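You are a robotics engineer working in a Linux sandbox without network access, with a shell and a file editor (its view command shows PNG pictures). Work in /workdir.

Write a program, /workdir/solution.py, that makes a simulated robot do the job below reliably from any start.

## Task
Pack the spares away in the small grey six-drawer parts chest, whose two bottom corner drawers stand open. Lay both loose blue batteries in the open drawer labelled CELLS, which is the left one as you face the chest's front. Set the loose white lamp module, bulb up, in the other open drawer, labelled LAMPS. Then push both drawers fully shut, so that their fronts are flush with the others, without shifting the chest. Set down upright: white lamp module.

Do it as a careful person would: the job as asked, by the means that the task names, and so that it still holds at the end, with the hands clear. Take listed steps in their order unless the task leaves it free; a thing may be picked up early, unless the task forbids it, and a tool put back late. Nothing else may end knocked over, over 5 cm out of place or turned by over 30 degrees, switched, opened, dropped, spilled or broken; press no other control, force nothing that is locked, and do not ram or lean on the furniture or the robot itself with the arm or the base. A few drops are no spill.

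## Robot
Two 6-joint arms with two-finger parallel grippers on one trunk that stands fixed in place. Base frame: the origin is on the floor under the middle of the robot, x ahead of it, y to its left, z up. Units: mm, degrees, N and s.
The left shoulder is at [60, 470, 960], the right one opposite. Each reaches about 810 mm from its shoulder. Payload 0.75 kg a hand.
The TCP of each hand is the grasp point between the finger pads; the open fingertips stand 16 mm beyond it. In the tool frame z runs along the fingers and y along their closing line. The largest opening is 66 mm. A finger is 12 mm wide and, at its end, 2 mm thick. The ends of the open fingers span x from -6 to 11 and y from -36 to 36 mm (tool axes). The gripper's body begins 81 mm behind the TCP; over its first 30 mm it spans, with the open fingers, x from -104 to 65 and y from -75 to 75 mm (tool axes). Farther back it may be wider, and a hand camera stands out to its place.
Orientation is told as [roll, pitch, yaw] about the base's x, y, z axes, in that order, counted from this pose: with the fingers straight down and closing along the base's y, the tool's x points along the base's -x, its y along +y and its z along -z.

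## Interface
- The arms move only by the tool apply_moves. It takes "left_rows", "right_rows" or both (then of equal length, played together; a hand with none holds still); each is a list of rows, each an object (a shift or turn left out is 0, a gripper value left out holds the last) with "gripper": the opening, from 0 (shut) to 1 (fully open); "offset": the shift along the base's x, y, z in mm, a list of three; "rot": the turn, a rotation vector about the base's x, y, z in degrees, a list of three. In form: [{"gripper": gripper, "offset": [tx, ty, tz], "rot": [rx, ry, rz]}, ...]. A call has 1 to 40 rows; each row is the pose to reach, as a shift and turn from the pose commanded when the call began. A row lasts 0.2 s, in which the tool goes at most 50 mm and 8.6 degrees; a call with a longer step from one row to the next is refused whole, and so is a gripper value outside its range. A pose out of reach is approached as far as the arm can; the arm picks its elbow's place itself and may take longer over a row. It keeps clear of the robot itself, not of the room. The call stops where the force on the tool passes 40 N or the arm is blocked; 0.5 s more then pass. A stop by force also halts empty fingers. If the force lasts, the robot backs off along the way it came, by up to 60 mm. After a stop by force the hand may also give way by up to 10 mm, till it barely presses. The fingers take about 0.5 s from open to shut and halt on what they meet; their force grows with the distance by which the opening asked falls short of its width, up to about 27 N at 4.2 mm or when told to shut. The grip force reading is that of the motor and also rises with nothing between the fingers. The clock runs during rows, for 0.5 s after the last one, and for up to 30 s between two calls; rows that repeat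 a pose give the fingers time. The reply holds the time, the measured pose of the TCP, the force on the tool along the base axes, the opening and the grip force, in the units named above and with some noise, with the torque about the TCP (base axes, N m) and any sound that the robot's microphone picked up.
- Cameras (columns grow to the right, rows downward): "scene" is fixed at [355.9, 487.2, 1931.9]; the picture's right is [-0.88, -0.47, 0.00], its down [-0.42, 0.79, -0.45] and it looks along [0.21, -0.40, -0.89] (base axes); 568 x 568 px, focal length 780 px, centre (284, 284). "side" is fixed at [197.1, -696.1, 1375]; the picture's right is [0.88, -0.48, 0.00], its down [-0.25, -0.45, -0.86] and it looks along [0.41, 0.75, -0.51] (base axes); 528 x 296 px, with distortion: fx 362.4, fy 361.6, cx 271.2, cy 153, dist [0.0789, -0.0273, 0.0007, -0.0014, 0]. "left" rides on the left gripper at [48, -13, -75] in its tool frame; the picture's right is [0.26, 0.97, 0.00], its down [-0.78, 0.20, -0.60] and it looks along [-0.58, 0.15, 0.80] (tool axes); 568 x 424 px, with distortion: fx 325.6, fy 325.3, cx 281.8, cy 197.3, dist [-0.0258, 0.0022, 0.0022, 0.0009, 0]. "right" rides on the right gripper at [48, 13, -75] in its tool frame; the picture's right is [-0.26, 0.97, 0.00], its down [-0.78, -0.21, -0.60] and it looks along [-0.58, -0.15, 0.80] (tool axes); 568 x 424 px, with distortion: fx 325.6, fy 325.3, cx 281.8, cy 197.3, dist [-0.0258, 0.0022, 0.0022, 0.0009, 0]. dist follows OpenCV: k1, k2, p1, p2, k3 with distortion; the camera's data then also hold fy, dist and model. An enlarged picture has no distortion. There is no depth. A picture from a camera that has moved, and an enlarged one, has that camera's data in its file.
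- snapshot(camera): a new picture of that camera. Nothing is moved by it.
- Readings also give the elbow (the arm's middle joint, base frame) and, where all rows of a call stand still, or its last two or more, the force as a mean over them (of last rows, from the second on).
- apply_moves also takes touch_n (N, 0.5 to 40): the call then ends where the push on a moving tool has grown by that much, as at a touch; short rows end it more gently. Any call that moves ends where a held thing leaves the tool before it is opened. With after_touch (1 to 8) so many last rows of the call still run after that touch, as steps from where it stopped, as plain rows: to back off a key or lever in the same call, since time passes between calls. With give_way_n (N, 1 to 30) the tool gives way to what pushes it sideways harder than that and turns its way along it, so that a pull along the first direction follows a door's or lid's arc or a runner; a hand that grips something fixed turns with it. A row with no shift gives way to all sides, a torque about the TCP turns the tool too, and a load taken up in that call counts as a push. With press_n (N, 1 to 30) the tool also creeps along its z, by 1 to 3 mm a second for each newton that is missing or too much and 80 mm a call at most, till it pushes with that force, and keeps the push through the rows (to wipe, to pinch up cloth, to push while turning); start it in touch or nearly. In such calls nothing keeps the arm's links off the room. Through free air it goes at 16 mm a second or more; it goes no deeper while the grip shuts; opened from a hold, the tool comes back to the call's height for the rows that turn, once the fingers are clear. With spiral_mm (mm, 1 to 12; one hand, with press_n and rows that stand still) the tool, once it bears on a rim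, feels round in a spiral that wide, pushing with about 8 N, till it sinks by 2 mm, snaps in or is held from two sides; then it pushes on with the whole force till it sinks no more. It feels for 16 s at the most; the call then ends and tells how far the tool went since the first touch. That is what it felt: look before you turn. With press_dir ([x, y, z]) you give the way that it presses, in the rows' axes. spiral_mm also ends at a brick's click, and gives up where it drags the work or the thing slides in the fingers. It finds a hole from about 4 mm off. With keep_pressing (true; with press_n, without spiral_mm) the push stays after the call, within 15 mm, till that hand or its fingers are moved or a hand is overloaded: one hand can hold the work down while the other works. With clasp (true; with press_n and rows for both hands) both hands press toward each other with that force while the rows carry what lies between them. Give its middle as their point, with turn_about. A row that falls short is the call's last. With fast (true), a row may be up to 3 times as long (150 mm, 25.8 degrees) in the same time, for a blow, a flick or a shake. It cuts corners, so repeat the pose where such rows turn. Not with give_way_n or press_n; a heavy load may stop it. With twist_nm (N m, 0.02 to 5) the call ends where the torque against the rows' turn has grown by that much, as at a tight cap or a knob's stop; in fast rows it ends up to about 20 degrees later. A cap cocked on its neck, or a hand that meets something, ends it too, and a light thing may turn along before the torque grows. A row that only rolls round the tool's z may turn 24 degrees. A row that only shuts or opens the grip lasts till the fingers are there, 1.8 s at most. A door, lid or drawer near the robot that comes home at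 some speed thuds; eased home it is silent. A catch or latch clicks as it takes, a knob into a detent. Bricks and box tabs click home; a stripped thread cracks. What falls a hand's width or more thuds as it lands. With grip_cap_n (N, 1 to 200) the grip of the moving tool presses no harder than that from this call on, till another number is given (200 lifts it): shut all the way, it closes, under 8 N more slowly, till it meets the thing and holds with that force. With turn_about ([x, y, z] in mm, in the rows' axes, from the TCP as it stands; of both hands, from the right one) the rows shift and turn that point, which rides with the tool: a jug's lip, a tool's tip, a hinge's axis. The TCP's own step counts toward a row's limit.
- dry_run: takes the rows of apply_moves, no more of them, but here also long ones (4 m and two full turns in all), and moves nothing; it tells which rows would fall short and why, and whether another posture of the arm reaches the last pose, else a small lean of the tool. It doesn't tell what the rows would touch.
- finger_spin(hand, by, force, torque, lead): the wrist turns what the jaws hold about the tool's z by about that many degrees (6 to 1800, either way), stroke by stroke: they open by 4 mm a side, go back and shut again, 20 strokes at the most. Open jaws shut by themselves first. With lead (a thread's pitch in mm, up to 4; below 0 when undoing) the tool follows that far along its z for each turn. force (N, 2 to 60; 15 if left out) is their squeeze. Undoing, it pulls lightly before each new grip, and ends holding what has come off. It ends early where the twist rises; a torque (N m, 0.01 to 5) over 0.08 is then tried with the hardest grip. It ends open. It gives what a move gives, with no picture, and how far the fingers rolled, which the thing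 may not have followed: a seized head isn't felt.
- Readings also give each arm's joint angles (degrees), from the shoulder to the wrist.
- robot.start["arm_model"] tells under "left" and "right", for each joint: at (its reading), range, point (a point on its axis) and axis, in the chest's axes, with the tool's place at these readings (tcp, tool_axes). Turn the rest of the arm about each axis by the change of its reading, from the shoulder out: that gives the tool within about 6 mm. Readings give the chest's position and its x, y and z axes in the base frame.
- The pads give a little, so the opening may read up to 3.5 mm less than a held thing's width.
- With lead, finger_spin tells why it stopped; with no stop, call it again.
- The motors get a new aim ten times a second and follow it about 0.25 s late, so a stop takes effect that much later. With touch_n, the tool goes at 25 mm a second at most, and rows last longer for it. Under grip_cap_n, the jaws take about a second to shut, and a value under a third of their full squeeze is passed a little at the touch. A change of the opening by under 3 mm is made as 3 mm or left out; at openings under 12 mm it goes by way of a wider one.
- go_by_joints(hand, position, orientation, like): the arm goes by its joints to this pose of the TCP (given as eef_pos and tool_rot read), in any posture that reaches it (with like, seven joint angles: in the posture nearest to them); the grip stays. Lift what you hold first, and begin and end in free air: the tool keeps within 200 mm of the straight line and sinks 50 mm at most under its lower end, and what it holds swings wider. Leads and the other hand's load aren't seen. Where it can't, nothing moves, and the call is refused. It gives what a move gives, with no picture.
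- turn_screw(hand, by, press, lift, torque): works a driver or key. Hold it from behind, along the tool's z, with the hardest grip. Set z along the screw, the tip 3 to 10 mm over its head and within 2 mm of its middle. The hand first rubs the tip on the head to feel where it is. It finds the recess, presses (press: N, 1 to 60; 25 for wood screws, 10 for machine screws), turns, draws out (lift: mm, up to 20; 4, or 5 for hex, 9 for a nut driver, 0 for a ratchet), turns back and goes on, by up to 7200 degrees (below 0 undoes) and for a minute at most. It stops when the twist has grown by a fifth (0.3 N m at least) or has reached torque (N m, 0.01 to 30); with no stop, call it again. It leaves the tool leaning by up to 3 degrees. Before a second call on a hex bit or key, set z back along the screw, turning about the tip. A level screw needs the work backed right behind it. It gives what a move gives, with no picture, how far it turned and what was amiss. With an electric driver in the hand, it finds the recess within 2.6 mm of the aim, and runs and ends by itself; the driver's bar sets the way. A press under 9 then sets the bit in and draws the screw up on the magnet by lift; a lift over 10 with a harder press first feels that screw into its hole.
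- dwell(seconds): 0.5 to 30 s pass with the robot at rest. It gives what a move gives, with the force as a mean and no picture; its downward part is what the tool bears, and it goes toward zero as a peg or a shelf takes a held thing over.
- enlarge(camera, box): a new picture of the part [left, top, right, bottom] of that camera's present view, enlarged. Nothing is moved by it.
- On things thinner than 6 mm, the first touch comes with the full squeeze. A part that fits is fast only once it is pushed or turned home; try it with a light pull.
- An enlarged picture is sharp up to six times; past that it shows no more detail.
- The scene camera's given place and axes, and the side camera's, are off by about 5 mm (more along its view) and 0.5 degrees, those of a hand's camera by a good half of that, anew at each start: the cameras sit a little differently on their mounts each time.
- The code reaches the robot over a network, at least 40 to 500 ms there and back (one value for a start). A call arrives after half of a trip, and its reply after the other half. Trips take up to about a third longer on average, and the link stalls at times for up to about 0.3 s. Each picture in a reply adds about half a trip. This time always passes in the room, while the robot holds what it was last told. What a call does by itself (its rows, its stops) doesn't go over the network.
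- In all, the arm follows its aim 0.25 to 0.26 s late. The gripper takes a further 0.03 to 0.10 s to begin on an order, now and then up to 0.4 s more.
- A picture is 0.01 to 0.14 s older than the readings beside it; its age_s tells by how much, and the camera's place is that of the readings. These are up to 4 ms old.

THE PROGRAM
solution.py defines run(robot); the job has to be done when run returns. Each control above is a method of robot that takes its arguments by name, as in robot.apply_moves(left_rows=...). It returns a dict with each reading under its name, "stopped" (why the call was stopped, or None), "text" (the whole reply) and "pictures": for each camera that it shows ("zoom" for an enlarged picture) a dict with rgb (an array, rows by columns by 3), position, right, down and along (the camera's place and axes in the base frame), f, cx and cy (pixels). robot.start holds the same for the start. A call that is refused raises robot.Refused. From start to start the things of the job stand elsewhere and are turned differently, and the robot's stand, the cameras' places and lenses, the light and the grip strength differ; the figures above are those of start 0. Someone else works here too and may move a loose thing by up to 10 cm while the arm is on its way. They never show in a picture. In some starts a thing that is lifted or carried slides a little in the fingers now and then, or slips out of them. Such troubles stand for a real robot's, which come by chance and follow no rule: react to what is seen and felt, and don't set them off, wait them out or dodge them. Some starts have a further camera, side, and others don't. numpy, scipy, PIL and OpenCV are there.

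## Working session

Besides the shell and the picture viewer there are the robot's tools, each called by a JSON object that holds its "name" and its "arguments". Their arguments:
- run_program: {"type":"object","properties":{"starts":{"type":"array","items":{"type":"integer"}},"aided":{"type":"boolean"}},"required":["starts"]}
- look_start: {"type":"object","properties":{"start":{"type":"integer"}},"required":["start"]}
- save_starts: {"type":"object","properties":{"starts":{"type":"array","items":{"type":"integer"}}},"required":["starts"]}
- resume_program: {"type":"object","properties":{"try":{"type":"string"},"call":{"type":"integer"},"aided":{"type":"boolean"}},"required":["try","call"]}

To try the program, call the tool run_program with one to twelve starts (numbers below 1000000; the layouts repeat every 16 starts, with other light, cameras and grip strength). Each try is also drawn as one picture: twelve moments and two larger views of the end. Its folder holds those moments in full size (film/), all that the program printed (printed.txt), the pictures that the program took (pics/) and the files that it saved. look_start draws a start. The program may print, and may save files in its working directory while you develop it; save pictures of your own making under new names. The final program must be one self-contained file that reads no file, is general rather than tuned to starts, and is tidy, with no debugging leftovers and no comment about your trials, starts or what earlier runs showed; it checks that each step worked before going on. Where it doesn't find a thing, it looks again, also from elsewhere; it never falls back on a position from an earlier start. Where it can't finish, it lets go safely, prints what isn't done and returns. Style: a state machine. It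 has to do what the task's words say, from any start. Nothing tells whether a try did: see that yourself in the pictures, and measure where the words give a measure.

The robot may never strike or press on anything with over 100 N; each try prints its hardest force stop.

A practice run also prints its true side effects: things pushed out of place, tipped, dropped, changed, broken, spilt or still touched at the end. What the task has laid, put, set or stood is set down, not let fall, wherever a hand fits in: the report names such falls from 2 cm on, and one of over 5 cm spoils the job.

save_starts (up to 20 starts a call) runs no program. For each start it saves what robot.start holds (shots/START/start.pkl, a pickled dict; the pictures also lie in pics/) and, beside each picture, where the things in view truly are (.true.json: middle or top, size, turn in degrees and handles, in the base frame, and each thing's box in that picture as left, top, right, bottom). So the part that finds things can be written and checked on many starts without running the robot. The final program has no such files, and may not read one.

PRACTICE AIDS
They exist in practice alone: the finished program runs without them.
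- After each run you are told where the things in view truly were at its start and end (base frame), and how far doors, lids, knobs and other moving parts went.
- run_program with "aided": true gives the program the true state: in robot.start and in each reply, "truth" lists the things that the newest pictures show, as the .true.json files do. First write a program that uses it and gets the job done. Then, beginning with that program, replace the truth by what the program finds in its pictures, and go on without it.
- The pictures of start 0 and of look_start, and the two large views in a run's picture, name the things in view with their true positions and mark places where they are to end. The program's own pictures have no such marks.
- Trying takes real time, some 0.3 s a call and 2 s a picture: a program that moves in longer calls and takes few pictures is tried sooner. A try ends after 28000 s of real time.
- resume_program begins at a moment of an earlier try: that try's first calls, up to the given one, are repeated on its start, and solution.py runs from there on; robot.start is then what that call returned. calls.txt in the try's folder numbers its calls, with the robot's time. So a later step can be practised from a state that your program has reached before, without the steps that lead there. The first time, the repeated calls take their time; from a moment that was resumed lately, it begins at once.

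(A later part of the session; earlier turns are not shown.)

```bash
cd /workdir; cat src/c_vision.py
```

```text
# ------------------------------------------------------------------ vision

Fit = namedtuple("Fit", "pose support count information")


class View:
    """A picture and the pose of its camera."""

    def __init__(self, picture):
        axes = np.array([picture[k] for k in ("right", "down", "along")], float).T
        self.pose = frame(picture["position"], Rotation.from_matrix(axes).as_matrix())
        self.focal = np.array([picture["f"], picture.get("fy", picture["f"])], float)
        self.centre = np.array([picture["cx"], picture["cy"]], float) - 0.5
        self.lens = np.array(picture.get("dist", np.zeros(5)), float)
        rgb = np.asarray(picture["rgb"], np.float32)
        self.size = np.array(rgb.shape[1::-1])
        self.image = np.log(cv2.GaussianBlur(rgb, (0, 0), 0.7) + 20)
        blueness = cv2.GaussianBlur(rgb[..., 2] - rgb[..., 0], (0, 0), 0.7) / 200
        self.layers = np.dstack([self.image, blueness])
        self.usable = np.zeros(rgb.shape[:2], np.uint8)
        self.usable[3:-3, 3:-3] = 1

    @property
    def eye(self):
        return self.pose[:3, 3]

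    def box_round(self, point, radius):
        """The part of the picture, in the picture's own shape, that shows a ball."""
        half = np.clip(radius * self.scale(point) / self.size[1], 1 / 12, 1 / 2) * self.size
        middle = np.clip(self.project(point), half, self.size - half)
        return [int(v) for v in np.r_[middle - half, middle + half]]

    def local(self, points):
        return (np.asarray(points, float) - self.eye) @ self.pose[:3, :3]

    def distort(self, xy):
        k1, k2, p1, p2, k3 = self.lens
        x, y = xy[..., 0], xy[..., 1]
        r = np.minimum(x * x + y * y, 3.0)
        gain = 1 + r * (k1 + r * (k2 + r * k3))
        return np.stack([x * gain + 2 * p1 * x * y + p2 * (r + 2 * x * x),
                         y * gain + p1 * (r + 2 * y * y) + 2 * p2 * x * y], -1)

    def project(self, points):
        p = self.local(points)
        return self.distort(p[..., :2] / np.maximum(p[..., 2:], 1.0)) * self.focal + self.centre

    def on_level(self, pixels, z):
        """Where the pixels' rays meet the height z."""
        seen = (np.asarray(pixels, float) - self.centre) / self.focal
        xy = seen.copy()
        for _ in range(5):
            xy += seen - self.distort(xy)
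        rays = np.concatenate([xy, np.ones_like(xy[..., :1])], -1) @ self.pose[:3, :3].T
        return self.eye + rays * (z - self.eye[2]) / np.minimum(rays[..., 2:], -1e-3)

    def levelled(self, pose, z):
        """The level pose at the height z that looks most like this one."""
        return flat(*self.on_level(self.project(pose[:3, 3]), z), yaw_of(pose))

    def shows(self, pixels):
        cell = np.clip(np.rint(pixels), 0, self.size - 1).astype(int)
        return self.usable[cell[..., 1], cell[..., 0]] > 0

    def scale(self, point):
        """Pixels per millimetre at a point."""
        return self.focal[0] / max(self.local(point)[2], 20.0)

    def block(self, points):
        """Leave out what lies behind the hull of these points."""
        points = points[self.local(points)[:, 2] > 5]
        hull = cv2.convexHull(np.clip(self.project(points), -9000, 9000).astype(np.int32))
        cv2.fillConvexPoly(self.usable, hull, 0)
        cv2.polylines(self.usable, [hull], True, 0, 9)

    def edge_offsets(self, pixels, normals, polarity, reach):
        """Offset along each normal to the likeliest edge within reach, and its weight."""
        pitch = max(0.5, reach / 16)
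        steps = np.arange(-np.ceil(reach / pitch) - 3, np.ceil(reach / pitch) + 4) * pitch
        line = pixels[:, None] + steps[:, None] * normals[:, None]
        along = (normals[:, ::-1] * (1, -1))[:, None]
        profile = sum(cv2.remap(self.layers, (line + k * along).astype(np.float32), None,
                                cv2.INTER_LINEAR, borderMode=cv2.BORDER_REPLICATE)
                      for k in (-1.6, 0, 1.6)) / 3
        slope = profile[:, 2:] - profile[:, :-2]
        colours, kind, sign = slope[..., :3], np.abs(polarity)[:, None], np.sign(polarity)[:, None]
        slope = np.select([kind == 0, kind == BLUER],
                          [np.sqrt((colours ** 2).mean(2)), sign * slope[..., 3]], sign * colours.mean(2))
        before, here, after = slope[:, :-2], slope[:, 1:-1], slope[:, 2:]
        steps = steps[2:-2]
        merit = np.where((here >= before) & (here > after) & (here > 0.012),
                         here / (np.abs(here) + 0.04) * np.exp(-(steps / reach) ** 2), 0)
        pick = np.arange(len(pixels)), merit.argmax(1)
        a, b, c = before[pick], here[pick], after[pick]
        offsets = steps[pick[1]] + 0.5 * pitch * (a - c) / np.minimum(a - 2 * b + c, -1e-6)
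        found = merit[pick] > 0
        return np.where(found, offsets, 0), np.where(found, b ** 2 / (b ** 2 + 0.02 ** 2), 0)


def project_edges(view, model, pose, blockers=()):
    """The model's edge points that the view shows, with pixels, normals and polarity."""
    rows = model(carry(inverse(pose), view.eye))
    points = carry(pose, rows[:, 0])
    pixels = view.project(points)
    tangent, light = (view.project(points + 0.1 * rows[:, k] @ pose[:3, :3].T) - pixels
                      for k in (1, 2))
    normals = unit(tangent)[:, ::-1] * (1, -1)
    polarity = np.sign(np.round((light * normals).sum(1), 6)) * np.rint(np.linalg.norm(rows[:, 2], axis=1))
    keep = view.shows(pixels) & (view.local(points)[:, 2] > 15) & ~hidden(points, view.eye, blockers)
    return points[keep], pixels[keep], normals[keep], polarity[keep]


def edge_support(view, model, pose, blockers=()):
    """The share of the model's visible edge points that lie on edges, and their number."""
    points, pixels, normals, polarity = project_edges(view, model, pose, blockers)
    if len(points) < 10:
        return 0.0, 0
    slack = np.clip(0.45 * view.scale(points.mean(0)), 0.9, 3.0)
    offsets, weights = view.edge_offsets(pixels, normals, polarity, 2 * slack)
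    return float((weights * np.exp(-(offsets / slack) ** 4)).mean()), len(points)


def fit_edges(view, model, guess, spread, reach, pivot=None, blockers=()):
    """Move the model from its guessed pose onto the picture's edges.

    spread is the guess's uncertainty in shift and turn (about the pivot), reach how many
    pixels away the edges may lie at first.
    """
    pivot = guess[:3, 3] if pivot is None else pivot
    prior = np.diag(np.asarray(spread, float) ** -2.0)
    step, information = np.zeros(6), np.zeros((6, 6))
    for radius in np.geomspace(max(reach, 2.5), 2.0, 7):
        placed = motion(step, pivot)
        points, pixels, normals, polarity = project_edges(view, model, placed @ guess, blockers)
        if len(points) < 10:
            return Fit(guess, 0.0, 0, np.zeros((6, 6)))
        offsets, weights = view.edge_offsets(pixels, normals, polarity, radius)
        targets = pixels + offsets[:, None] * normals
        points = carry(inverse(placed), points)
        noise = radius / 3
        for _ in range(3):
            moved = carry(motion(step, pivot), points)
            error = ((targets - view.project(moved)) * normals).sum(1)
            p = view.local(moved)
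            inward = -(normals * p[:, :2]).sum(1) / p[:, 2]
            pull = (np.c_[normals, inward] * view.focal[0] / p[:, 2:]) @ view.pose[:3, :3].T
            slope = np.c_[pull, np.radians(np.cross(moved - pivot - step[:3], pull))]
            trust = weights / (1 + (error / noise) ** 2) / noise ** 2 * min(1, 40 / len(points))
            information = slope.T @ (trust[:, None] * slope)
            step += np.linalg.solve(information + prior, slope.T @ (trust * error) - prior @ step)
    pose = motion(step, pivot) @ guess
    return Fit(pose, *edge_support(view, model, pose, blockers), information)


def edge_field(image, blur):
    """Edge strength from 0 to 1 with twice the edge's angle, as two channels."""
    gx, gy = (cv2.Sobel(image, cv2.CV_32F, *d, scale=1 / 8) for d in ((1, 0), (0, 1)))
    xx, yy, xy = (gx * gx).mean(2), (gy * gy).mean(2), (gx * gy).mean(2)
    doubled = np.dstack([xx - yy, 2 * xy]) / (xx + yy + 0.025 ** 2)[..., None]
    return cv2.GaussianBlur(doubled, (0, 0), blur)


def doubled_angle(normals):
    return np.stack([normals[:, 0] ** 2 - normals[:, 1] ** 2, 2 * normals[:, 0] * normals[:, 1]], 1)


def match(view, strength, clouds, normals):
    """How well each cloud of edge points, with these normals, lies on the view's edge field."""
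    if not len(normals):
        return np.zeros(len(clouds))
    seen = cv2.remap(strength, view.project(clouds).astype(np.float32), None, cv2.INTER_LINEAR)
    return (seen * doubled_angle(normals)).sum((1, 2))


def peaks(scores, count, apart):
    """Indices of the highest scores, no two of them near each other in the last two axes."""
    scores, found = scores.copy(), []
    for _ in range(count):
        index = np.unravel_index(scores.argmax(), scores.shape)
        found.append(index)
        scores[(...,) + tuple(slice(max(0, i - apart), i + apart + 1) for i in index[-2:])] = -np.inf
    return found


def sweep(view, model, area, level, yaws, cell, count, blockers=()):
    """The level poses within the area (x0, x1, y0, y1) where the model matches best."""
    rows = model(np.array([0, 0, 1e4]))
    rows = rows[np.abs(rows[:, 1, 2]) < 0.1]
    heights = np.round(rows[:, 0, 2])
    rim = int(np.linalg.norm(rows[:, 0, :2], axis=1).max() / cell) + 2
    xs, ys = (np.arange(a - rim * cell, b + rim * cell, cell) for a, b in (area[:2], area[2:]))
    ground = np.dstack([*np.meshgrid(xs, ys), np.zeros((len(ys), len(xs)))])
    fineness = cell * view.scale(ground.mean((0, 1)) + level * Z_AXIS)
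    image = cv2.GaussianBlur(view.image, (0, 0), max(0.1, 0.4 * (fineness - 1)))
    scores = np.zeros((len(yaws), len(ys), len(xs)), np.float32)
    for height in np.unique(heights):
        layer = rows[heights == height]
        if len(layer) < 0.05 * len(rows):
            continue
        points = ground + (level + height) * Z_AXIS
        pixels = view.project(points)
        free = ~hidden(points[::4, ::4].reshape(-1, 3), view.eye, blockers)
        free = np.kron(free.reshape(points[::4, ::4].shape[:2]), np.ones((4, 4), bool))
        usable = view.shows(pixels) & free[:len(ys), :len(xs)]
        plan = cv2.remap(image, pixels.astype(np.float32), None, cv2.INTER_LINEAR,
                         borderMode=cv2.BORDER_REPLICATE)
        strength = edge_field(plan, 0.9) * usable[..., None]
        for k, yaw in enumerate(yaws):
            axes = turn(yaw * Z_AXIS)
            spots = np.rint((layer[:, 0] @ axes.T)[:, :2] / cell).astype(int) + rim
            kernel = np.zeros((2 * rim + 1, 2 * rim + 1, 2), np.float32)
            np.add.at(kernel, (spots[:, 1], spots[:, 0]), -doubled_angle(layer[:, 1] @ axes.T))
            for c in (0, 1):
                scores[k] += cv2.filter2D(strength[..., c], -1, kernel[..., c])
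    return [flat(xs[i + rim], ys[j + rim], level, yaws[k])
            for k, j, i in peaks(scores[:, rim:-rim, rim:-rim], count, 8)]


def swings(view, model, span, count):
    """Turns of the model about the camera, up to span degrees, at which it matches best."""
    points, _, normals, _ = project_edges(view, model, np.eye(4))
    if len(points) < 10:
        return []
    strength = edge_field(view.image, 2.5) * view.usable[..., None]
    pans, rolls = np.arange(-span, span + 0.1, 0.6), np.arange(-span, span + 0.1, 1.5)
    turns = np.stack(np.meshgrid(rolls, pans, pans, indexing="ij")[::-1], -1) @ view.pose[:3, :3].T
    skip = max(1, len(points) // 250)
    rays, scores = points[::skip] - view.eye, []
    for sheet in turns:
        clouds = rays @ turn(sheet.reshape(-1, 3)).transpose(0, 2, 1) + view.eye
        scores.append(match(view, strength, clouds, normals[::skip]).reshape(sheet.shape[:2]))
    return [motion(np.r_[0, 0, 0, turns[index]], view.eye)
            for index in peaks(np.array(scores), count, 1)]


def blue_spots(view, level, blockers=()):
    """Rough level poses of the blue patches in a view, and of the halves of large ones."""
    blueness = view.image[..., 2] - view.image[..., 0]
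    blueness -= np.median(blueness)
    mask = ((blueness > 0.4) & (view.usable > 0)).astype(np.uint8)
    size = int(np.clip(4 * view.scale(view.on_level(view.size / 2, level)), 3, 15))
    joined = cv2.morphologyEx(mask, cv2.MORPH_CLOSE, np.ones((size, size), np.uint8))
    count, labels = cv2.connectedComponents(joined)
    poses = []
    for label in range(1, count):
        rows, columns = np.nonzero(labels == label)
        if len(rows) < 12 or blueness[rows, columns].max() < 0.6:
            continue
        points = view.on_level(np.c_[columns, rows], level)
        axes = np.linalg.eigh(np.cov(points[:, :2].T))[1]
        spread = (points - points.mean(0))[:, :2] @ axes
        width, length = np.sqrt(12) * spread.std(0)
        if width < 3.5 or not 10 < length < 110:
            continue
        parts = [points]
        for k in np.nonzero([width > 21, length > 50 or width > 21])[0]:
            parts += [points[spread[:, k] > 0], points[spread[:, k] <= 0]]
        for part in parts:
            x, y = np.linalg.eigh(np.cov(part[:, :2].T))[1][:, 1]
            poses.append(flat(*part.mean(0), np.degrees(np.arctan2(y, x))))
    return [pose for pose in poses if not hidden(pose[None, :3, 3], view.eye, blockers)[0]]


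def best(fits):
    """The fit with the most evidence for it, less half of that against it."""
    return max(fits, key=lambda fit: (fit.support - 1 / 3) * fit.count)


def find_chest(view):
    """The chest's pose in a view from a fixed camera, in that view's frame."""
    model = chest_model({name: DRAWER_TRAVEL - 5 for name in DRAWER_Y})
    guesses = sweep(view, model, (450, 850, -300, 300), TABLE_HEIGHT, np.arange(-30, 31, 2.0), 2.5, 4)
    spread = (20, 20, 20, 0.5, 0.5, 3)
    rough = best(fit_edges(view, model, guess, spread, reach) for guess in guesses for reach in (3, 7))
    return fit_edges(view, model, rough.pose, spread, 2.5)


def find_drawer(view, name, outs):
    """How far a corner drawer stands out, from among about these amounts, and the support."""
    def merit(out):
        support, count = edge_support(view, drawer_model(name, out), np.eye(4))
        return support * min(1, count / 40)
    out = max(outs, key=merit)
    fit = fit_edges(view, drawer_model(name, out), np.eye(4), (3, 0.2, 0.2, 0.02, 0.02, 0.02), 3,
                    pivot=np.array([-out, DRAWER_Y[name], KNOB_Z]))
    return out - fit.pose[0, 3], fit.support * min(1, fit.count / 40)


def both_ways(pose, middle):
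    """A pose, and the same turned end for end about a point on its x axis."""
    return pose, pose @ flat(2 * middle, 0, 0, 180)


def find_cells(view, area, level, blockers):
    """Fits of the batteries that lie on this level within the area."""
    fits, middle = [], (CELL_BLUE_END - CELL_HALF_LENGTH) / 2
    for spot in blue_spots(view, level + CELL_RADIUS, blockers):
        if not within(spot, area, 15):
            continue
        scale = view.scale(spot[:3, 3])
        sleeve = best(fit_edges(view, sleeve_model, spot @ flat(0, 0, 0, yaw) @ frame(-middle * X_AXIS),
                                (8, 8, 0.5, 0.5, 0.5, 15), 5 * scale, spot[:3, 3], blockers)
                      for yaw in (0, -20, 20))
        fit = best(fit_edges(view, cell_model, pose, (3, 3, 1.5, 0.5, 0.5, 4), scale, blockers=blockers)
                   for pose in both_ways(sleeve.pose, middle))
        fits.append(fit._replace(support=max(fit.support, sleeve.support) * min(1, sleeve.count / 55)))
    return distinct(fits)


def find_lamps(view, area, level, blockers, count=4):
    """Fits of what looks most like the lamp module, upright on this level within the area."""
    fits = []
    for guess in sweep(view, lamp_model, area, level, np.arange(0, 180, 6.0), 1.5, count, blockers):
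        scale = view.scale(guess[:3, 3])
        fit = best(fit_edges(view, lamp_model, guess, (4, 4, 3, 1.5, 1.5, 5), reach * scale,
                             blockers=blockers) for reach in (1.5, 4))
        fit = fit_edges(view, lamp_model, fit.pose, (3, 3, 2, 1, 1, 3), scale, blockers=blockers)
        fits.append(fit._replace(support=fit.support * min(1, fit.count / 110)))
    return distinct(fits)


def find_held(view, model, guess, opening):
    """The fit of a thing that may have slid or swung between the fingers, in the tool frame."""
    scale, fingers, pivot = view.scale(guess[:3, 3]), finger_boxes(opening), 12 * Z_AXIS
    strength = edge_field(view.image, 0.7 * scale)
    dips, slides = np.arange(-36, 37, 3.0), np.arange(-10, 10.1, 1.25)
    shifts = slides[:, None, None] * X_AXIS + slides[:, None] * Z_AXIS
    swung = [motion(np.array([0, 0, 0, 0, dip, 0]), pivot) @ guess for dip in dips]
    scores = []
    for pose in swung:
        points, _, normals, _ = project_edges(view, model, pose, fingers)
        scores.append(match(view, strength, points + shifts.reshape(-1, 1, 3), normals))
    scores = np.reshape(scores, (len(dips), len(slides), len(slides)))
    guesses = [guess] + [shifted(swung[k], shifts[i, j]) for k, i, j in peaks(scores, 6, 1)]
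    spread = (3, 1.5, 3, 3, 6, 4)
    fit = best(fit_edges(view, model, pose, spread, reach * scale, pivot, fingers)
               for pose in guesses for reach in (1, 3))
    return fit_edges(view, model, fit.pose, spread, scale, pivot, fingers)


def within(pose, area, margin=0.0):
    x, y = pose[:2, 3]
    return area[0] - margin <= x <= area[1] + margin and area[2] - margin <= y <= area[3] + margin


def area_round(pose, radius):
    x, y = pose[:2, 3]
    return x - radius, x + radius, y - radius, y + radius


def apart(a, b):
    return np.linalg.norm(a[:2, 3] - b[:2, 3])


def distinct(fits):
    """The fits by falling support, without those that overlap a better one."""
    kept = []
    for fit in sorted(fits, key=lambda fit: -fit.support):
        if all(np.linalg.norm(carry(fit.pose, CORE)[:, None, :2] - carry(other.pose, CORE)[:, :2],
                              axis=2).min() > 10 for other in kept):
            kept.append(fit)
    return kept
```

```bash
cd /workdir; cat src/d_arm.py src/e_plan.py
```

```text
# ------------------------------------------------------------------ the arms

class Blocked(Exception):
    """A move was stopped or refused before its end."""


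class Chain:
    """An arm's kinematics as its motors read them, in the base frame."""

    def __init__(self, model, trunk):
        moving = [low < high for low, high in model["range"]]
        self.rest = np.array(model["at"], float)[moving]
        self.points = carry(trunk, model["point"])[moving]
        self.axes = unit(np.array(model["axis"])[moving] @ trunk[:3, :3].T)
        axes = Rotation.from_matrix(np.transpose(model["tool_axes"])).as_matrix()
        self.tool = trunk @ frame(model["tcp"], axes)
        self.shoulder = self.points[1]

    def forward(self, joints):
        """The tool's pose and its change per degree of each joint."""
        pose, axes, points = np.eye(4), [], []
        turns = turn(self.axes * (joints - self.rest)[:, None])
        for axis, point, rotation in zip(self.axes, self.points, turns):
            axes.append(pose[:3, :3] @ axis)
            points.append(carry(pose, point))
            pose = pose @ frame(point - rotation @ point, rotation)
        pose = pose @ self.tool
        return pose, np.c_[np.radians(np.cross(axes, pose[:3, 3] - points)), axes].T

    def backward(self, pose, joints):
        """The joint angles for a pose, in the posture of the given ones."""
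        for _ in range(40):
            here, slope = self.forward(joints)
            step = np.linalg.solve(slope.T @ slope + 1e-3 * np.eye(6), slope.T @ difference(here, pose))
            joints = joints + step * min(1, 12 / max(np.abs(step).max(), 1e-9))
            if np.abs(step).max() < 1e-3:
                break
        return joints


class Arm:
    """An arm with its camera. Its poses are the fingers' true ones in the working frame.

    errors holds what the motors' readings miss: six joint offsets, a shift of the arm's
    base, and a shift and turn of the fingers. LAGS holds how far friction and weight keep
    each joint from its command when it turns forward and backward, with the wrist 500 mm
    out; the shoulder's lags grow with that distance.
    """

    ERROR_SPREAD = np.repeat([3.0, 3.0, 8.0, 3.0, 0.6], 3)
    LAGS = np.array([[0.16, -0.33, 0.03, 0.06, 0.18, 0.18], [-0.18, -2.76, -0.84, -0.25, -0.26, -0.17]])
    SHOULDER_LAG_PER_MM = np.array([-0.001, -0.0058])

    def __init__(self, robot, name):
        self.robot, self.name = robot, name
        self.side = 1 if name == "left" else -1
        trunk = frame(robot.start["chest position"], np.transpose(robot.start["chest axes"]))
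        self.chain = Chain(robot.start["arm_model"][name], trunk)
        self.base, self.errors, self.sightings = np.eye(4), np.zeros(15), []
        self.read(robot.start)
        self.command, self.turning, self.opening = self.joints, np.zeros(6), MAX_OPENING
        self.lens = View(robot.start["pictures"][name])
        self.given_mount = inverse(self.chain.forward(self.joints)[0]) @ self.lens.pose
        self.mount = self.given_mount

    def read(self, reply):
        angles = Rotation.from_euler("xyz", reply[self.name + "_tool_rot"], degrees=True)
        pose = frame(reply[self.name + "_eef_pos"], angles.as_matrix() @ FINGERS_DOWN)
        self.joints = self.chain.backward(pose, np.delete(reply[self.name + "_joint angles"], 2))
        self.width = reply[self.name + "_gripper_width"]

    def pose_at(self, joints, errors):
        read = self.base @ self.chain.forward(joints + errors[:6])[0]
        return shifted(read, errors[6:9]) @ motion(errors[9:], np.zeros(3))

    def joints_for(self, pose, near):
        offsets = self.errors[:6]
        read = shifted(pose @ inverse(motion(self.errors[9:], np.zeros(3))), -self.errors[6:9])
        return self.chain.backward(inverse(self.base) @ read, near + offsets) - offsets

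    @property
    def pose(self):
        return self.pose_at(self.joints, self.errors)

    @property
    def shoulder(self):
        return carry(self.base, self.chain.shoulder) + self.errors[6:9]

    def drive(self, commands, rest=2, **options):
        """Play joint commands, then rest for some rows."""
        rows = [self.chain.forward(self.command)[0]]
        for joints in commands:
            rows += between(rows[-1], self.chain.forward(joints)[0], 45, 8)
        rows += rows[-1:] * rest
        for first in range(0, len(rows) - 1, 40):
            steps = [difference(rows[first], pose) for pose in rows[first + 1:first + 41]]
            call = [{"offset": step[:3].tolist(), "rot": step[3:].tolist(),
                     "gripper": self.opening / MAX_OPENING} for step in steps]
            reply = self.robot.apply_moves(**{self.name + "_rows": call}, **options)
            self.read(reply)
            if reply["stopped"]:
                self.command, self.turning = self.joints, np.zeros(6)
                raise Blocked(reply["stopped"])
        self.command = commands[-1] if commands else self.command

    def usual_lag(self, joints, turning):
        wrist = carry(self.chain.forward(joints)[0], -WRIST_LENGTH * Z_AXIS) - self.chain.shoulder
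        lags = self.LAGS.copy()
        lags[:, 1] += self.SHOULDER_LAG_PER_MM * (np.hypot(*wrist[:2]) - 500)
        return np.where(turning > 0, *lags)

    def move(self, poses):
        """Go through these poses, each joint's command leading it by its lag."""
        joints, lag, commands = self.joints, self.command - self.joints, []
        ripple = np.clip(lag - self.usual_lag(joints, self.turning), -0.6, 0.6)
        for pose in poses:
            step = self.joints_for(pose, joints) - joints
            moving = np.abs(step) > 0.04
            turning = np.where(moving, np.sign(step), self.turning)
            ripple *= (turning == self.turning) * np.exp(-np.abs(step) / 2)
            lead = np.where(moving, self.usual_lag(joints + step, turning) + ripple, lag)
            if np.abs(lead - lag).max() > 1:
                commands.append(joints + lead)
            joints, lag, self.turning = joints + step, lead, turning
            commands.append(joints + lag)
        self.drive(commands)

    def line_to(self, pose, pace):
        """Go straight to a pose, by so many millimetres a row."""
        self.move(between(self.pose, pose, pace, pace / 4))

    def settle(self, pose, tolerance, tries=4):
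        """Correct the position until it is met, and return what is still missing.

        Small corrections leave out the shoulder, whose friction makes it too coarse.
        """
        weight = np.repeat([1.0, 0.5], 3)
        for _ in range(tries):
            miss = difference(self.pose, pose)
            if np.linalg.norm(miss[:3]) <= tolerance:
                break
            if np.linalg.norm(miss[:3]) > 6:
                self.line_to(pose, 6)
                continue
            slope = np.kron(np.eye(2), self.base[:3, :3]) @ self.chain.forward(self.joints)[1]
            slope[:, 1] = 0
            step = np.linalg.lstsq(slope * weight[:, None], miss * weight, rcond=None)[0]
            self.move([self.pose_at(self.joints + step, self.errors)])
        return pose[:3, 3] - self.pose[:3, 3]

    def set_opening(self, opening, **options):
        self.opening = opening
        self.drive([], rest=5, **options)

    def anchor(self):
        """Command the present pose outright, so that the command is known from here on."""
        pose = self.chain.forward(self.joints)[0]
        angles = Rotation.from_matrix(pose[:3, :3] @ FINGERS_DOWN).as_euler("xyz", degrees=True)
        self.command, self.turning = self.joints, np.zeros(6)
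        self.read(self.robot.go_by_joints(hand=self.name, position=pose[:3, 3].tolist(),
                                          orientation=angles.tolist(),
                                          like=np.insert(self.joints, 2, 0).tolist()))

    def picture(self, box=None):
        """A view from the hand's camera, enlarged if a box is given, in the working frame."""
        if box is None:
            view = View(self.robot.snapshot(camera=self.name)["pictures"][self.name])
        else:
            view = View(self.robot.enlarge(camera=self.name, box=box)["pictures"]["zoom"])
        self.joints = self.chain.backward(view.pose @ inverse(self.given_mount), self.joints)
        view.pose = self.pose @ self.mount
        return view

    def view(self, point=None, radius=None):
        """A view without the fingers in it: the whole one, or a ball enlarged."""
        self.lens.pose = self.pose @ self.mount
        view = self.picture(None if point is None else self.lens.box_round(point, radius))
        for side in (-1, 1):
            sections = carry(self.pose, finger_corners(side, self.width))
            for k in range(len(sections) - 1):
                view.block(sections[k:k + 2].reshape(-1, 3))
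        return view

    def close_up(self, point, radius):
        """An enlarged view of a ball near the fingers; the point and the view are in the tool frame."""
        self.lens.pose = self.mount
        view = self.picture(self.lens.box_round(point, radius))
        view.pose = self.mount
        return view

    def calibrate_camera(self):
        """Place the camera on the hand by the fingertips that it sees; tells whether it could."""
        view = self.close_up(FINGERTIP * Z_AXIS, 40)
        model, spread = fingers_model(self.width), (4, 4, 4, 0.3, 0.3, 0.3)
        scale = view.scale(np.zeros(3))
        fit = best(fit_edges(view, model, frame((x, y, 0)), spread, reach * scale, view.eye)
                   for x, y, reach in product((-1, 2.5, 6), (-4, 0, 4), (2, 5)))
        fit = fit_edges(view, model, fit.pose, spread, scale, view.eye)
        if fit.support < 0.6:
            return False
        self.mount = inverse(fit.pose) @ self.mount
        return True

    def calibrate_by(self, view, model, span):
        """Correct the arm's errors and the view's pose by the chest, seen up to span degrees off.

        Tells whether the chest was seen.
        """
        slack = (1.5 * span + 2,) * 3 + (span / 6 + 0.3,) * 3
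        fit = best(fit_edges(view, model, guess, slack, reach, view.eye)
                   for guess in [np.eye(4)] + swings(view, model, span, 4) for reach in (4, 9))
        fit = fit_edges(view, model, fit.pose, (8, 8, 8, 2, 2, 2), 3, view.eye)
        if fit.support < 0.45 or fit.count < 60:
            return False
        floor = np.diag(np.repeat([0.6, 0.12], 3) ** 2)
        spread = np.linalg.inv(fit.information + 1e-3 * np.eye(6)) + floor
        view.pose = inverse(fit.pose) @ view.pose
        self.sightings.append((self.joints, view.pose, np.linalg.inv(np.linalg.cholesky(spread))))
        self.errors = least_squares(self.misfit, self.errors, loss="soft_l1", f_scale=2).x
        return True

    def misfit(self, errors):
        seen = [weight @ difference(self.pose_at(joints, errors) @ self.mount, camera)
                for joints, camera, weight in self.sightings]
        return np.concatenate(seen + [errors / self.ERROR_SPREAD])


# ------------------------------------------------------------------ planning

TIP_GAP, LAMP_GRIP_Z = 1.8, 12.3
RELEASE_GAP, RELEASE_OPENING = 2.0, 9.0
COST_LIMIT = 40.0

CELL_POINTS = np.array([(x, CELL_RADIUS * np.cos(angle), CELL_RADIUS * np.sin(angle))
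                        for x in (-CELL_HALF_LENGTH, 0, CELL_HALF_LENGTH + 1)
                        for angle in np.radians(range(0, 360, 30))])
LAMP_POINTS = np.concatenate([lamp_outline(0), lamp_outline(0) * (0.4, 1, 1), lamp_outline(LAMP_PLATE_TOP),
                              box_surface(box((-6, 6), (-6, 6), (BULB_Z, BULB_Z + 6)), 12)])

Plan = namedtuple("Plan", "pose hover opening cost")


def finger_points(side):
    """Points on one shut finger, in the tool frame."""
    corners = finger_corners(side, 0)[::-1]
    lines = np.concatenate([corners, (corners[:, ::2] + corners[:, 1::2]) / 2], 1)
    return np.array([[np.interp(z, line[:, 2], line[:, k]) for k in range(3)]
                     for line in lines.transpose(1, 0, 2) for z in np.linspace(FINGERTIP, -74, 16)])


def body_points(side):
    """Points on the gripper's rail, camera, bracket and housing, in the tool frame."""
    parts = [(box((-22, 22), (-77, 77), (-78, -102)), 24),
             (box((37, 64), (-2 * side, -28 * side), (-73, -98)), 14),
             (box((-106, -62), (-26, 26), (-92, -115)), 26),
             (box((-40, 35), (-32, 32), (-102, -WRIST_LENGTH)), 50)]
    return np.concatenate([box_surface(*part) for part in parts])


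FINGER_POINTS = {side: finger_points(side) for side in (-1, 1)}
BODY_POINTS = {side: body_points(side) for side in (-1, 1)}


def hand_points(arm, opening):
    """Points on a hand in its tool frame, for one opening or for each of several."""
    half = np.asarray(opening, float)[..., None, None] / 2 * Y_AXIS
    return np.concatenate([FINGER_POINTS[1] + half, FINGER_POINTS[-1] - half,
                           BODY_POINTS[arm.side] + 0 * half], -2)


def excess(amount, scale):
    return (np.maximum(amount, 0) / scale) ** 2


def crowding(room):
    """The cost of passing things this closely."""
    return excess(10 - room, 3.5) + excess(3 - room, 0.6)


def strain(arm, positions, axes):
    """The cost of holding the hand like this, near the ends of the arm's reach or joints."""
    wrist = positions - WRIST_LENGTH * axes[..., 2] - arm.shoulder
    reach = np.linalg.norm(wrist, axis=-1)
    outward = unit(wrist * (1, 1, 0))
    pitch = np.arcsin(wrist[..., 2] / reach) - np.arccos(np.minimum(reach / ARM_LENGTH, 1))
    forearm = outward * np.cos(pitch)[..., None] + Z_AXIS * np.sin(pitch)[..., None]
    bend = np.degrees(np.arccos((forearm * axes[..., 2]).sum(-1)))
    twist = np.degrees(np.arccos(-(unit(axes[..., 0] * (1, 1, 0)) * outward).sum(-1) * 0.9999))
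    return (excess(reach - EASY_REACH, 20) + excess(reach - FULL_REACH, 1) + excess(30 - bend, 5)
            + excess(bend - 105, 5) + excess(twist - 100, 8) + (twist / 120) ** 2)


def within_reach(arm, pose):
    """The pose, drawn toward the shoulder as far as the arm needs."""
    wrist = carry(pose, -WRIST_LENGTH * Z_AXIS) - arm.shoulder
    beyond = np.hypot(*wrist[:2]) - np.sqrt(max((FULL_REACH - 10) ** 2 - wrist[2] ** 2, 0))
    return shifted(pose, -max(beyond, 0) * unit(wrist * (1, 1, 0)))


def heading(arm, point):
    """The yaw at which the hand points from the shoulder toward a point."""
    return np.degrees(np.arctan2(*(np.asarray(point)[:2] - arm.shoulder[:2])[::-1]))


def turned(points, axes):
    """Points of the tool frame along the working frame's axes, for each of the tool axes."""
    return points @ axes.transpose(0, 2, 1)


def tip_corners(opening):
    """The corners of both fingertips in the tool frame, for each of several openings."""
    corners = np.array([(x, y, FINGERTIP) for x in (-TIP_HALF_WIDTH, TIP_HALF_WIDTH) for y in (-2, 2)])
    return corners + np.sign(corners) * Y_AXIS * opening[:, None, None] / 2


def cheapest(arm, offer, bounds, rise, boxes):
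    """The best of the poses on offer, with a straight way to it from a hover above it.

    bounds are those of yaw, lean, roll and of offer's further arguments. For many tool
    axes at once, offer gives the position, opening and cost, and the points of the load.
    """
    def assess(values):
        slant, yaw, lean, roll, *further = values.reshape(len(bounds) + 1, -1)
        axes = tool_axes(yaw, lean, roll)
        position, opening, cost, load = offer(axes, yaw, lean, *further)
        back = rise * (axes[..., 2] / axes[:, 2:, 2] * (1, 1, 0) * slant[:, None] + Z_AXIS)
        hand = turned(hand_points(arm, opening), axes) + position[:, None]
        body_height = hand[:, -len(BODY_POINTS[1]):, 2].min(1)
        room = np.minimum(clearance(hand, boxes), body_height - 2 * CELL_RADIUS)
        both = np.concatenate([hand, np.broadcast_to(load, (len(hand), *load.shape[-2:]))], 1)
        for share in (0.25, 0.5, 0.75, 1):
            room = np.minimum(room, clearance(both + share * back[:, None], boxes))
        cost = (cost + crowding(room) + (slant - 1) ** 2
                + np.maximum(strain(arm, position, axes), strain(arm, position + back, axes)))
        return cost, Plan(frame(position[0], axes[0]), frame(position[0] + back[0], axes[0]),
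                          float(opening[0]), float(cost[0]))
    found = differential_evolution(lambda values: assess(values)[0], [(0, 1.4)] + bounds, seed=0,
                                   strategy="randtobest1bin", popsize=12, maxiter=45, tol=0.01,
                                   polish=False, vectorized=True, updating="deferred")
    return assess(found.x)[1]


def drawer_angles(arm, name):
    """The yaw and lean with which the hand reaches best into a drawer."""
    tips = np.array([-50, DRAWER_Y[name], DRAWER_FLOOR])
    yaw, lean = 0.35 * heading(arm, tips), np.arange(18.0, 36.0)
    axes = tool_axes(yaw, lean)
    cost = strain(arm, tips - FINGERTIP * axes[..., 2], axes) + excess(lean - 18, 8)
    return yaw, lean[cost.argmin()]


def plan_cell_grasp(arm, cell, boxes, by_ends):
    """Take a battery across its middle, or else by its two ends."""
    axis, centre = cell[:3, 0], cell[:3, 3]
    later_lean = drawer_angles(arm, "CELLS")[1]

    def offer(axes, yaw, lean, along):
        closing = axes[..., 1]
        skew = np.arcsin(np.minimum(np.abs(closing @ axis), 1))
        if by_ends:
            opening = np.full(len(axes), MAX_OPENING)
            cost, down = excess(90 - np.degrees(skew), 5) + along ** 2, -Z_AXIS
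        else:
            opening = np.minimum(2 * CELL_RADIUS / np.cos(skew) + 22 * np.tan(skew) + 13, MAX_OPENING)
            cost = excess(np.degrees(skew), 14) + (along / 6) ** 2 + ((lean - later_lean) / 12) ** 2
            down = unit(np.cross(axis, closing))
        lowest = (turned(tip_corners(opening), axes) - FINGERTIP * axes[:, None, :, 2])[..., 2].min(1)
        beyond = (CELL_RADIUS - TIP_GAP + lowest) / -axes[:, 2, 2]
        hold = (beyond * np.abs((axes[..., 2] * down).sum(1))
                + TIP_HALF_WIDTH * np.abs((axes[..., 0] * down).sum(1)))
        position = centre + along[:, None] * axis + (beyond - FINGERTIP)[:, None] * axes[..., 2]
        unseen = hidden(position + axes @ arm.mount[:3, 3], centre + CELL_RADIUS * Z_AXIS, boxes)
        cost = cost + excess(CELL_RADIUS - TIP_GAP - hold, 1.2) + 4 * unseen
        return position, opening, cost, carry(cell, CELL_POINTS)

    ahead = heading(arm, centre)
    square = ahead + wrap(yaw_of(cell) + 90 * by_ends - ahead, 180)
    return min((cheapest(arm, offer, [(yaw - 45, yaw + 45), (5, 48), (-14, 14), (-9, 9)],
                         CARRY_HEIGHT, boxes)
                for yaw in (square, square - 180, square + 180) if abs(yaw - ahead) < 135),
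               key=lambda plan: plan.cost)


def plan_lamp_grasp(arm, lamp, boxes):
    """Take the lamp module by its socket, leaning as the hand will in the drawer."""
    later_yaw, later_lean = drawer_angles(arm, "LAMPS")

    def offer(axes, yaw, lean):
        forward = -unit(axes[..., 0] * (1, 1, 0))
        corner = FINGERTIP * axes[..., 2] + TIP_HALF_WIDTH * axes[..., 0]
        position = lamp[:3, 3] + LAMP_GRIP_Z * Z_AXIS - 1.5 * forward - corner
        crosswise = np.abs(wrap(yaw_of(lamp) - yaw + later_yaw, 180))
        unseen = hidden(position + axes @ arm.mount[:3, 3], lamp[:3, 3] + LAMP_GRIP_Z * Z_AXIS, boxes)
        cost = ((lean - later_lean) / 4) ** 2 + (crosswise / 55) ** 2 + 4 * unseen
        return position, np.full(len(axes), 32.0), cost, carry(lamp, LAMP_POINTS)

    ahead = heading(arm, lamp[:3, 3])
    return cheapest(arm, offer, [(ahead - 90, ahead + 90), (12, 42), (0, 0)], CARRY_HEIGHT, boxes)


def plan_release(arm, spare, held, area, level, boxes, neighbours, wish):
    """Set the held spare down within an area; wish prices its x, y and yaw there."""
    outline = carry(held, spare.points)

    def offer(axes, yaw, lean, x, y):
        opening = np.full(len(axes), min(arm.width + RELEASE_OPENING, MAX_OPENING))
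        load, middle, attitude = turned(outline, axes), axes @ held[:3, 3], axes @ held[:3, :3]
        lowest = np.minimum(load[..., 2].min(1), turned(tip_corners(opening), axes)[..., 2].min(1))
        position = np.c_[x - middle[:, 0], y - middle[:, 1], level + RELEASE_GAP - lowest]
        load = load + position[:, None]
        fall = (position + middle)[:, 2] - spare.height - level - RELEASE_GAP
        tilt = np.degrees(np.arccos(np.minimum(attitude[:, 2, 2], 1))) * spare.upright
        hand = turned(hand_points(arm, opening), axes) + position[:, None]
        core = turned(carry(held, CORE), axes) + position[:, None]
        gap = np.minimum(clearance(hand, neighbours), clearance(core, neighbours) - CELL_RADIUS)
        cost = (excess(fall, 3.5) + excess(tilt, 4) + crowding(clearance(load, boxes) + 2)
                + excess(6 - gap, 3.5) + excess(-gap, 2)
                + wish(x, y, np.degrees(np.arctan2(attitude[:, 1, 0], attitude[:, 0, 0]))))
        return position, opening, cost, load

    ahead = heading(arm, (np.mean(area[:2]), np.mean(area[2:])))
    yaws = (-40, 40) if level else (ahead - 100, ahead + 100)
    return cheapest(arm, offer, [yaws, (5, 48), (-18, 18), area[:2], area[2:]],
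                    CARRY_HEIGHT - level, boxes)


def plan_push(arm, name, drawers):
    """The fingertips on the front of a drawer that is shut, on both sides of its knob."""
    others = {other: out for other, out in drawers.items() if other != name}
    boxes = chest_boxes(others) + [knob_box(-FRONT_PROUD, DRAWER_Y[name], 0)]

    def offer(axes, yaw, lean):
        opening = np.full(len(axes), 40.0)
        position = np.array([0, DRAWER_Y[name], KNOB_Z + 3]) - FINGERTIP * axes[..., 2]
        position[:, 0] = -FRONT_PROUD - turned(tip_corners(opening), axes)[..., 0].max(1)
        return position, opening, (yaw / 20) ** 2 + ((lean - 42) / 12) ** 2, np.zeros((0, 3))

    return cheapest(arm, offer, [(-30, 30), (28, 55), (0, 0)], 60, boxes)


def route(arm, end, boxes, load):
    """Poses from the hand's present one to end, as low and direct as the boxes allow."""
    points = np.concatenate([hand_points(arm, max(arm.width, arm.opening)), load])

    def room(poses):
        return clearance(np.array([carry(pose, points) for pose in poses]), boxes).min()

    a, b = coordinates(arm.pose), coordinates(end)
    corner = np.array([min(a[0], b[0]), arm.side * max(arm.side * a[1], arm.side * b[1])])
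    ways = [[]]
    for rise, spot, share in product((0, 25, 60, 110),
                                     ((a + b)[:2] / 2, corner, corner + (-40, 40 * arm.side)),
                                     (0.5, 0, 1)):
        z = max(a[2], b[2]) + rise
        ways.append([np.r_[a[:2], z, a[3:]], np.r_[spot, z, (a + share * (b - a))[3:]],
                     np.r_[b[:2], z, b[3:]]])
    wanted, options = min(14, room([arm.pose, end]) - 1), []
    for way in ways:
        corners = [arm.pose] + [within_reach(arm, tool_pose(*via)) for via in way] + [end]
        poses = [within_reach(arm, pose) for pair in zip(corners, corners[1:])
                 for pose in between(*pair, 11, 3.5)][:-1] + [end]
        options.append((room(poses), poses))
        if options[-1][0] >= wanted:
            break
    gap, poses = max(options, key=lambda option: option[0])
    if gap < min(3, wanted):
        raise Blocked("no clear way")
    return poses
```

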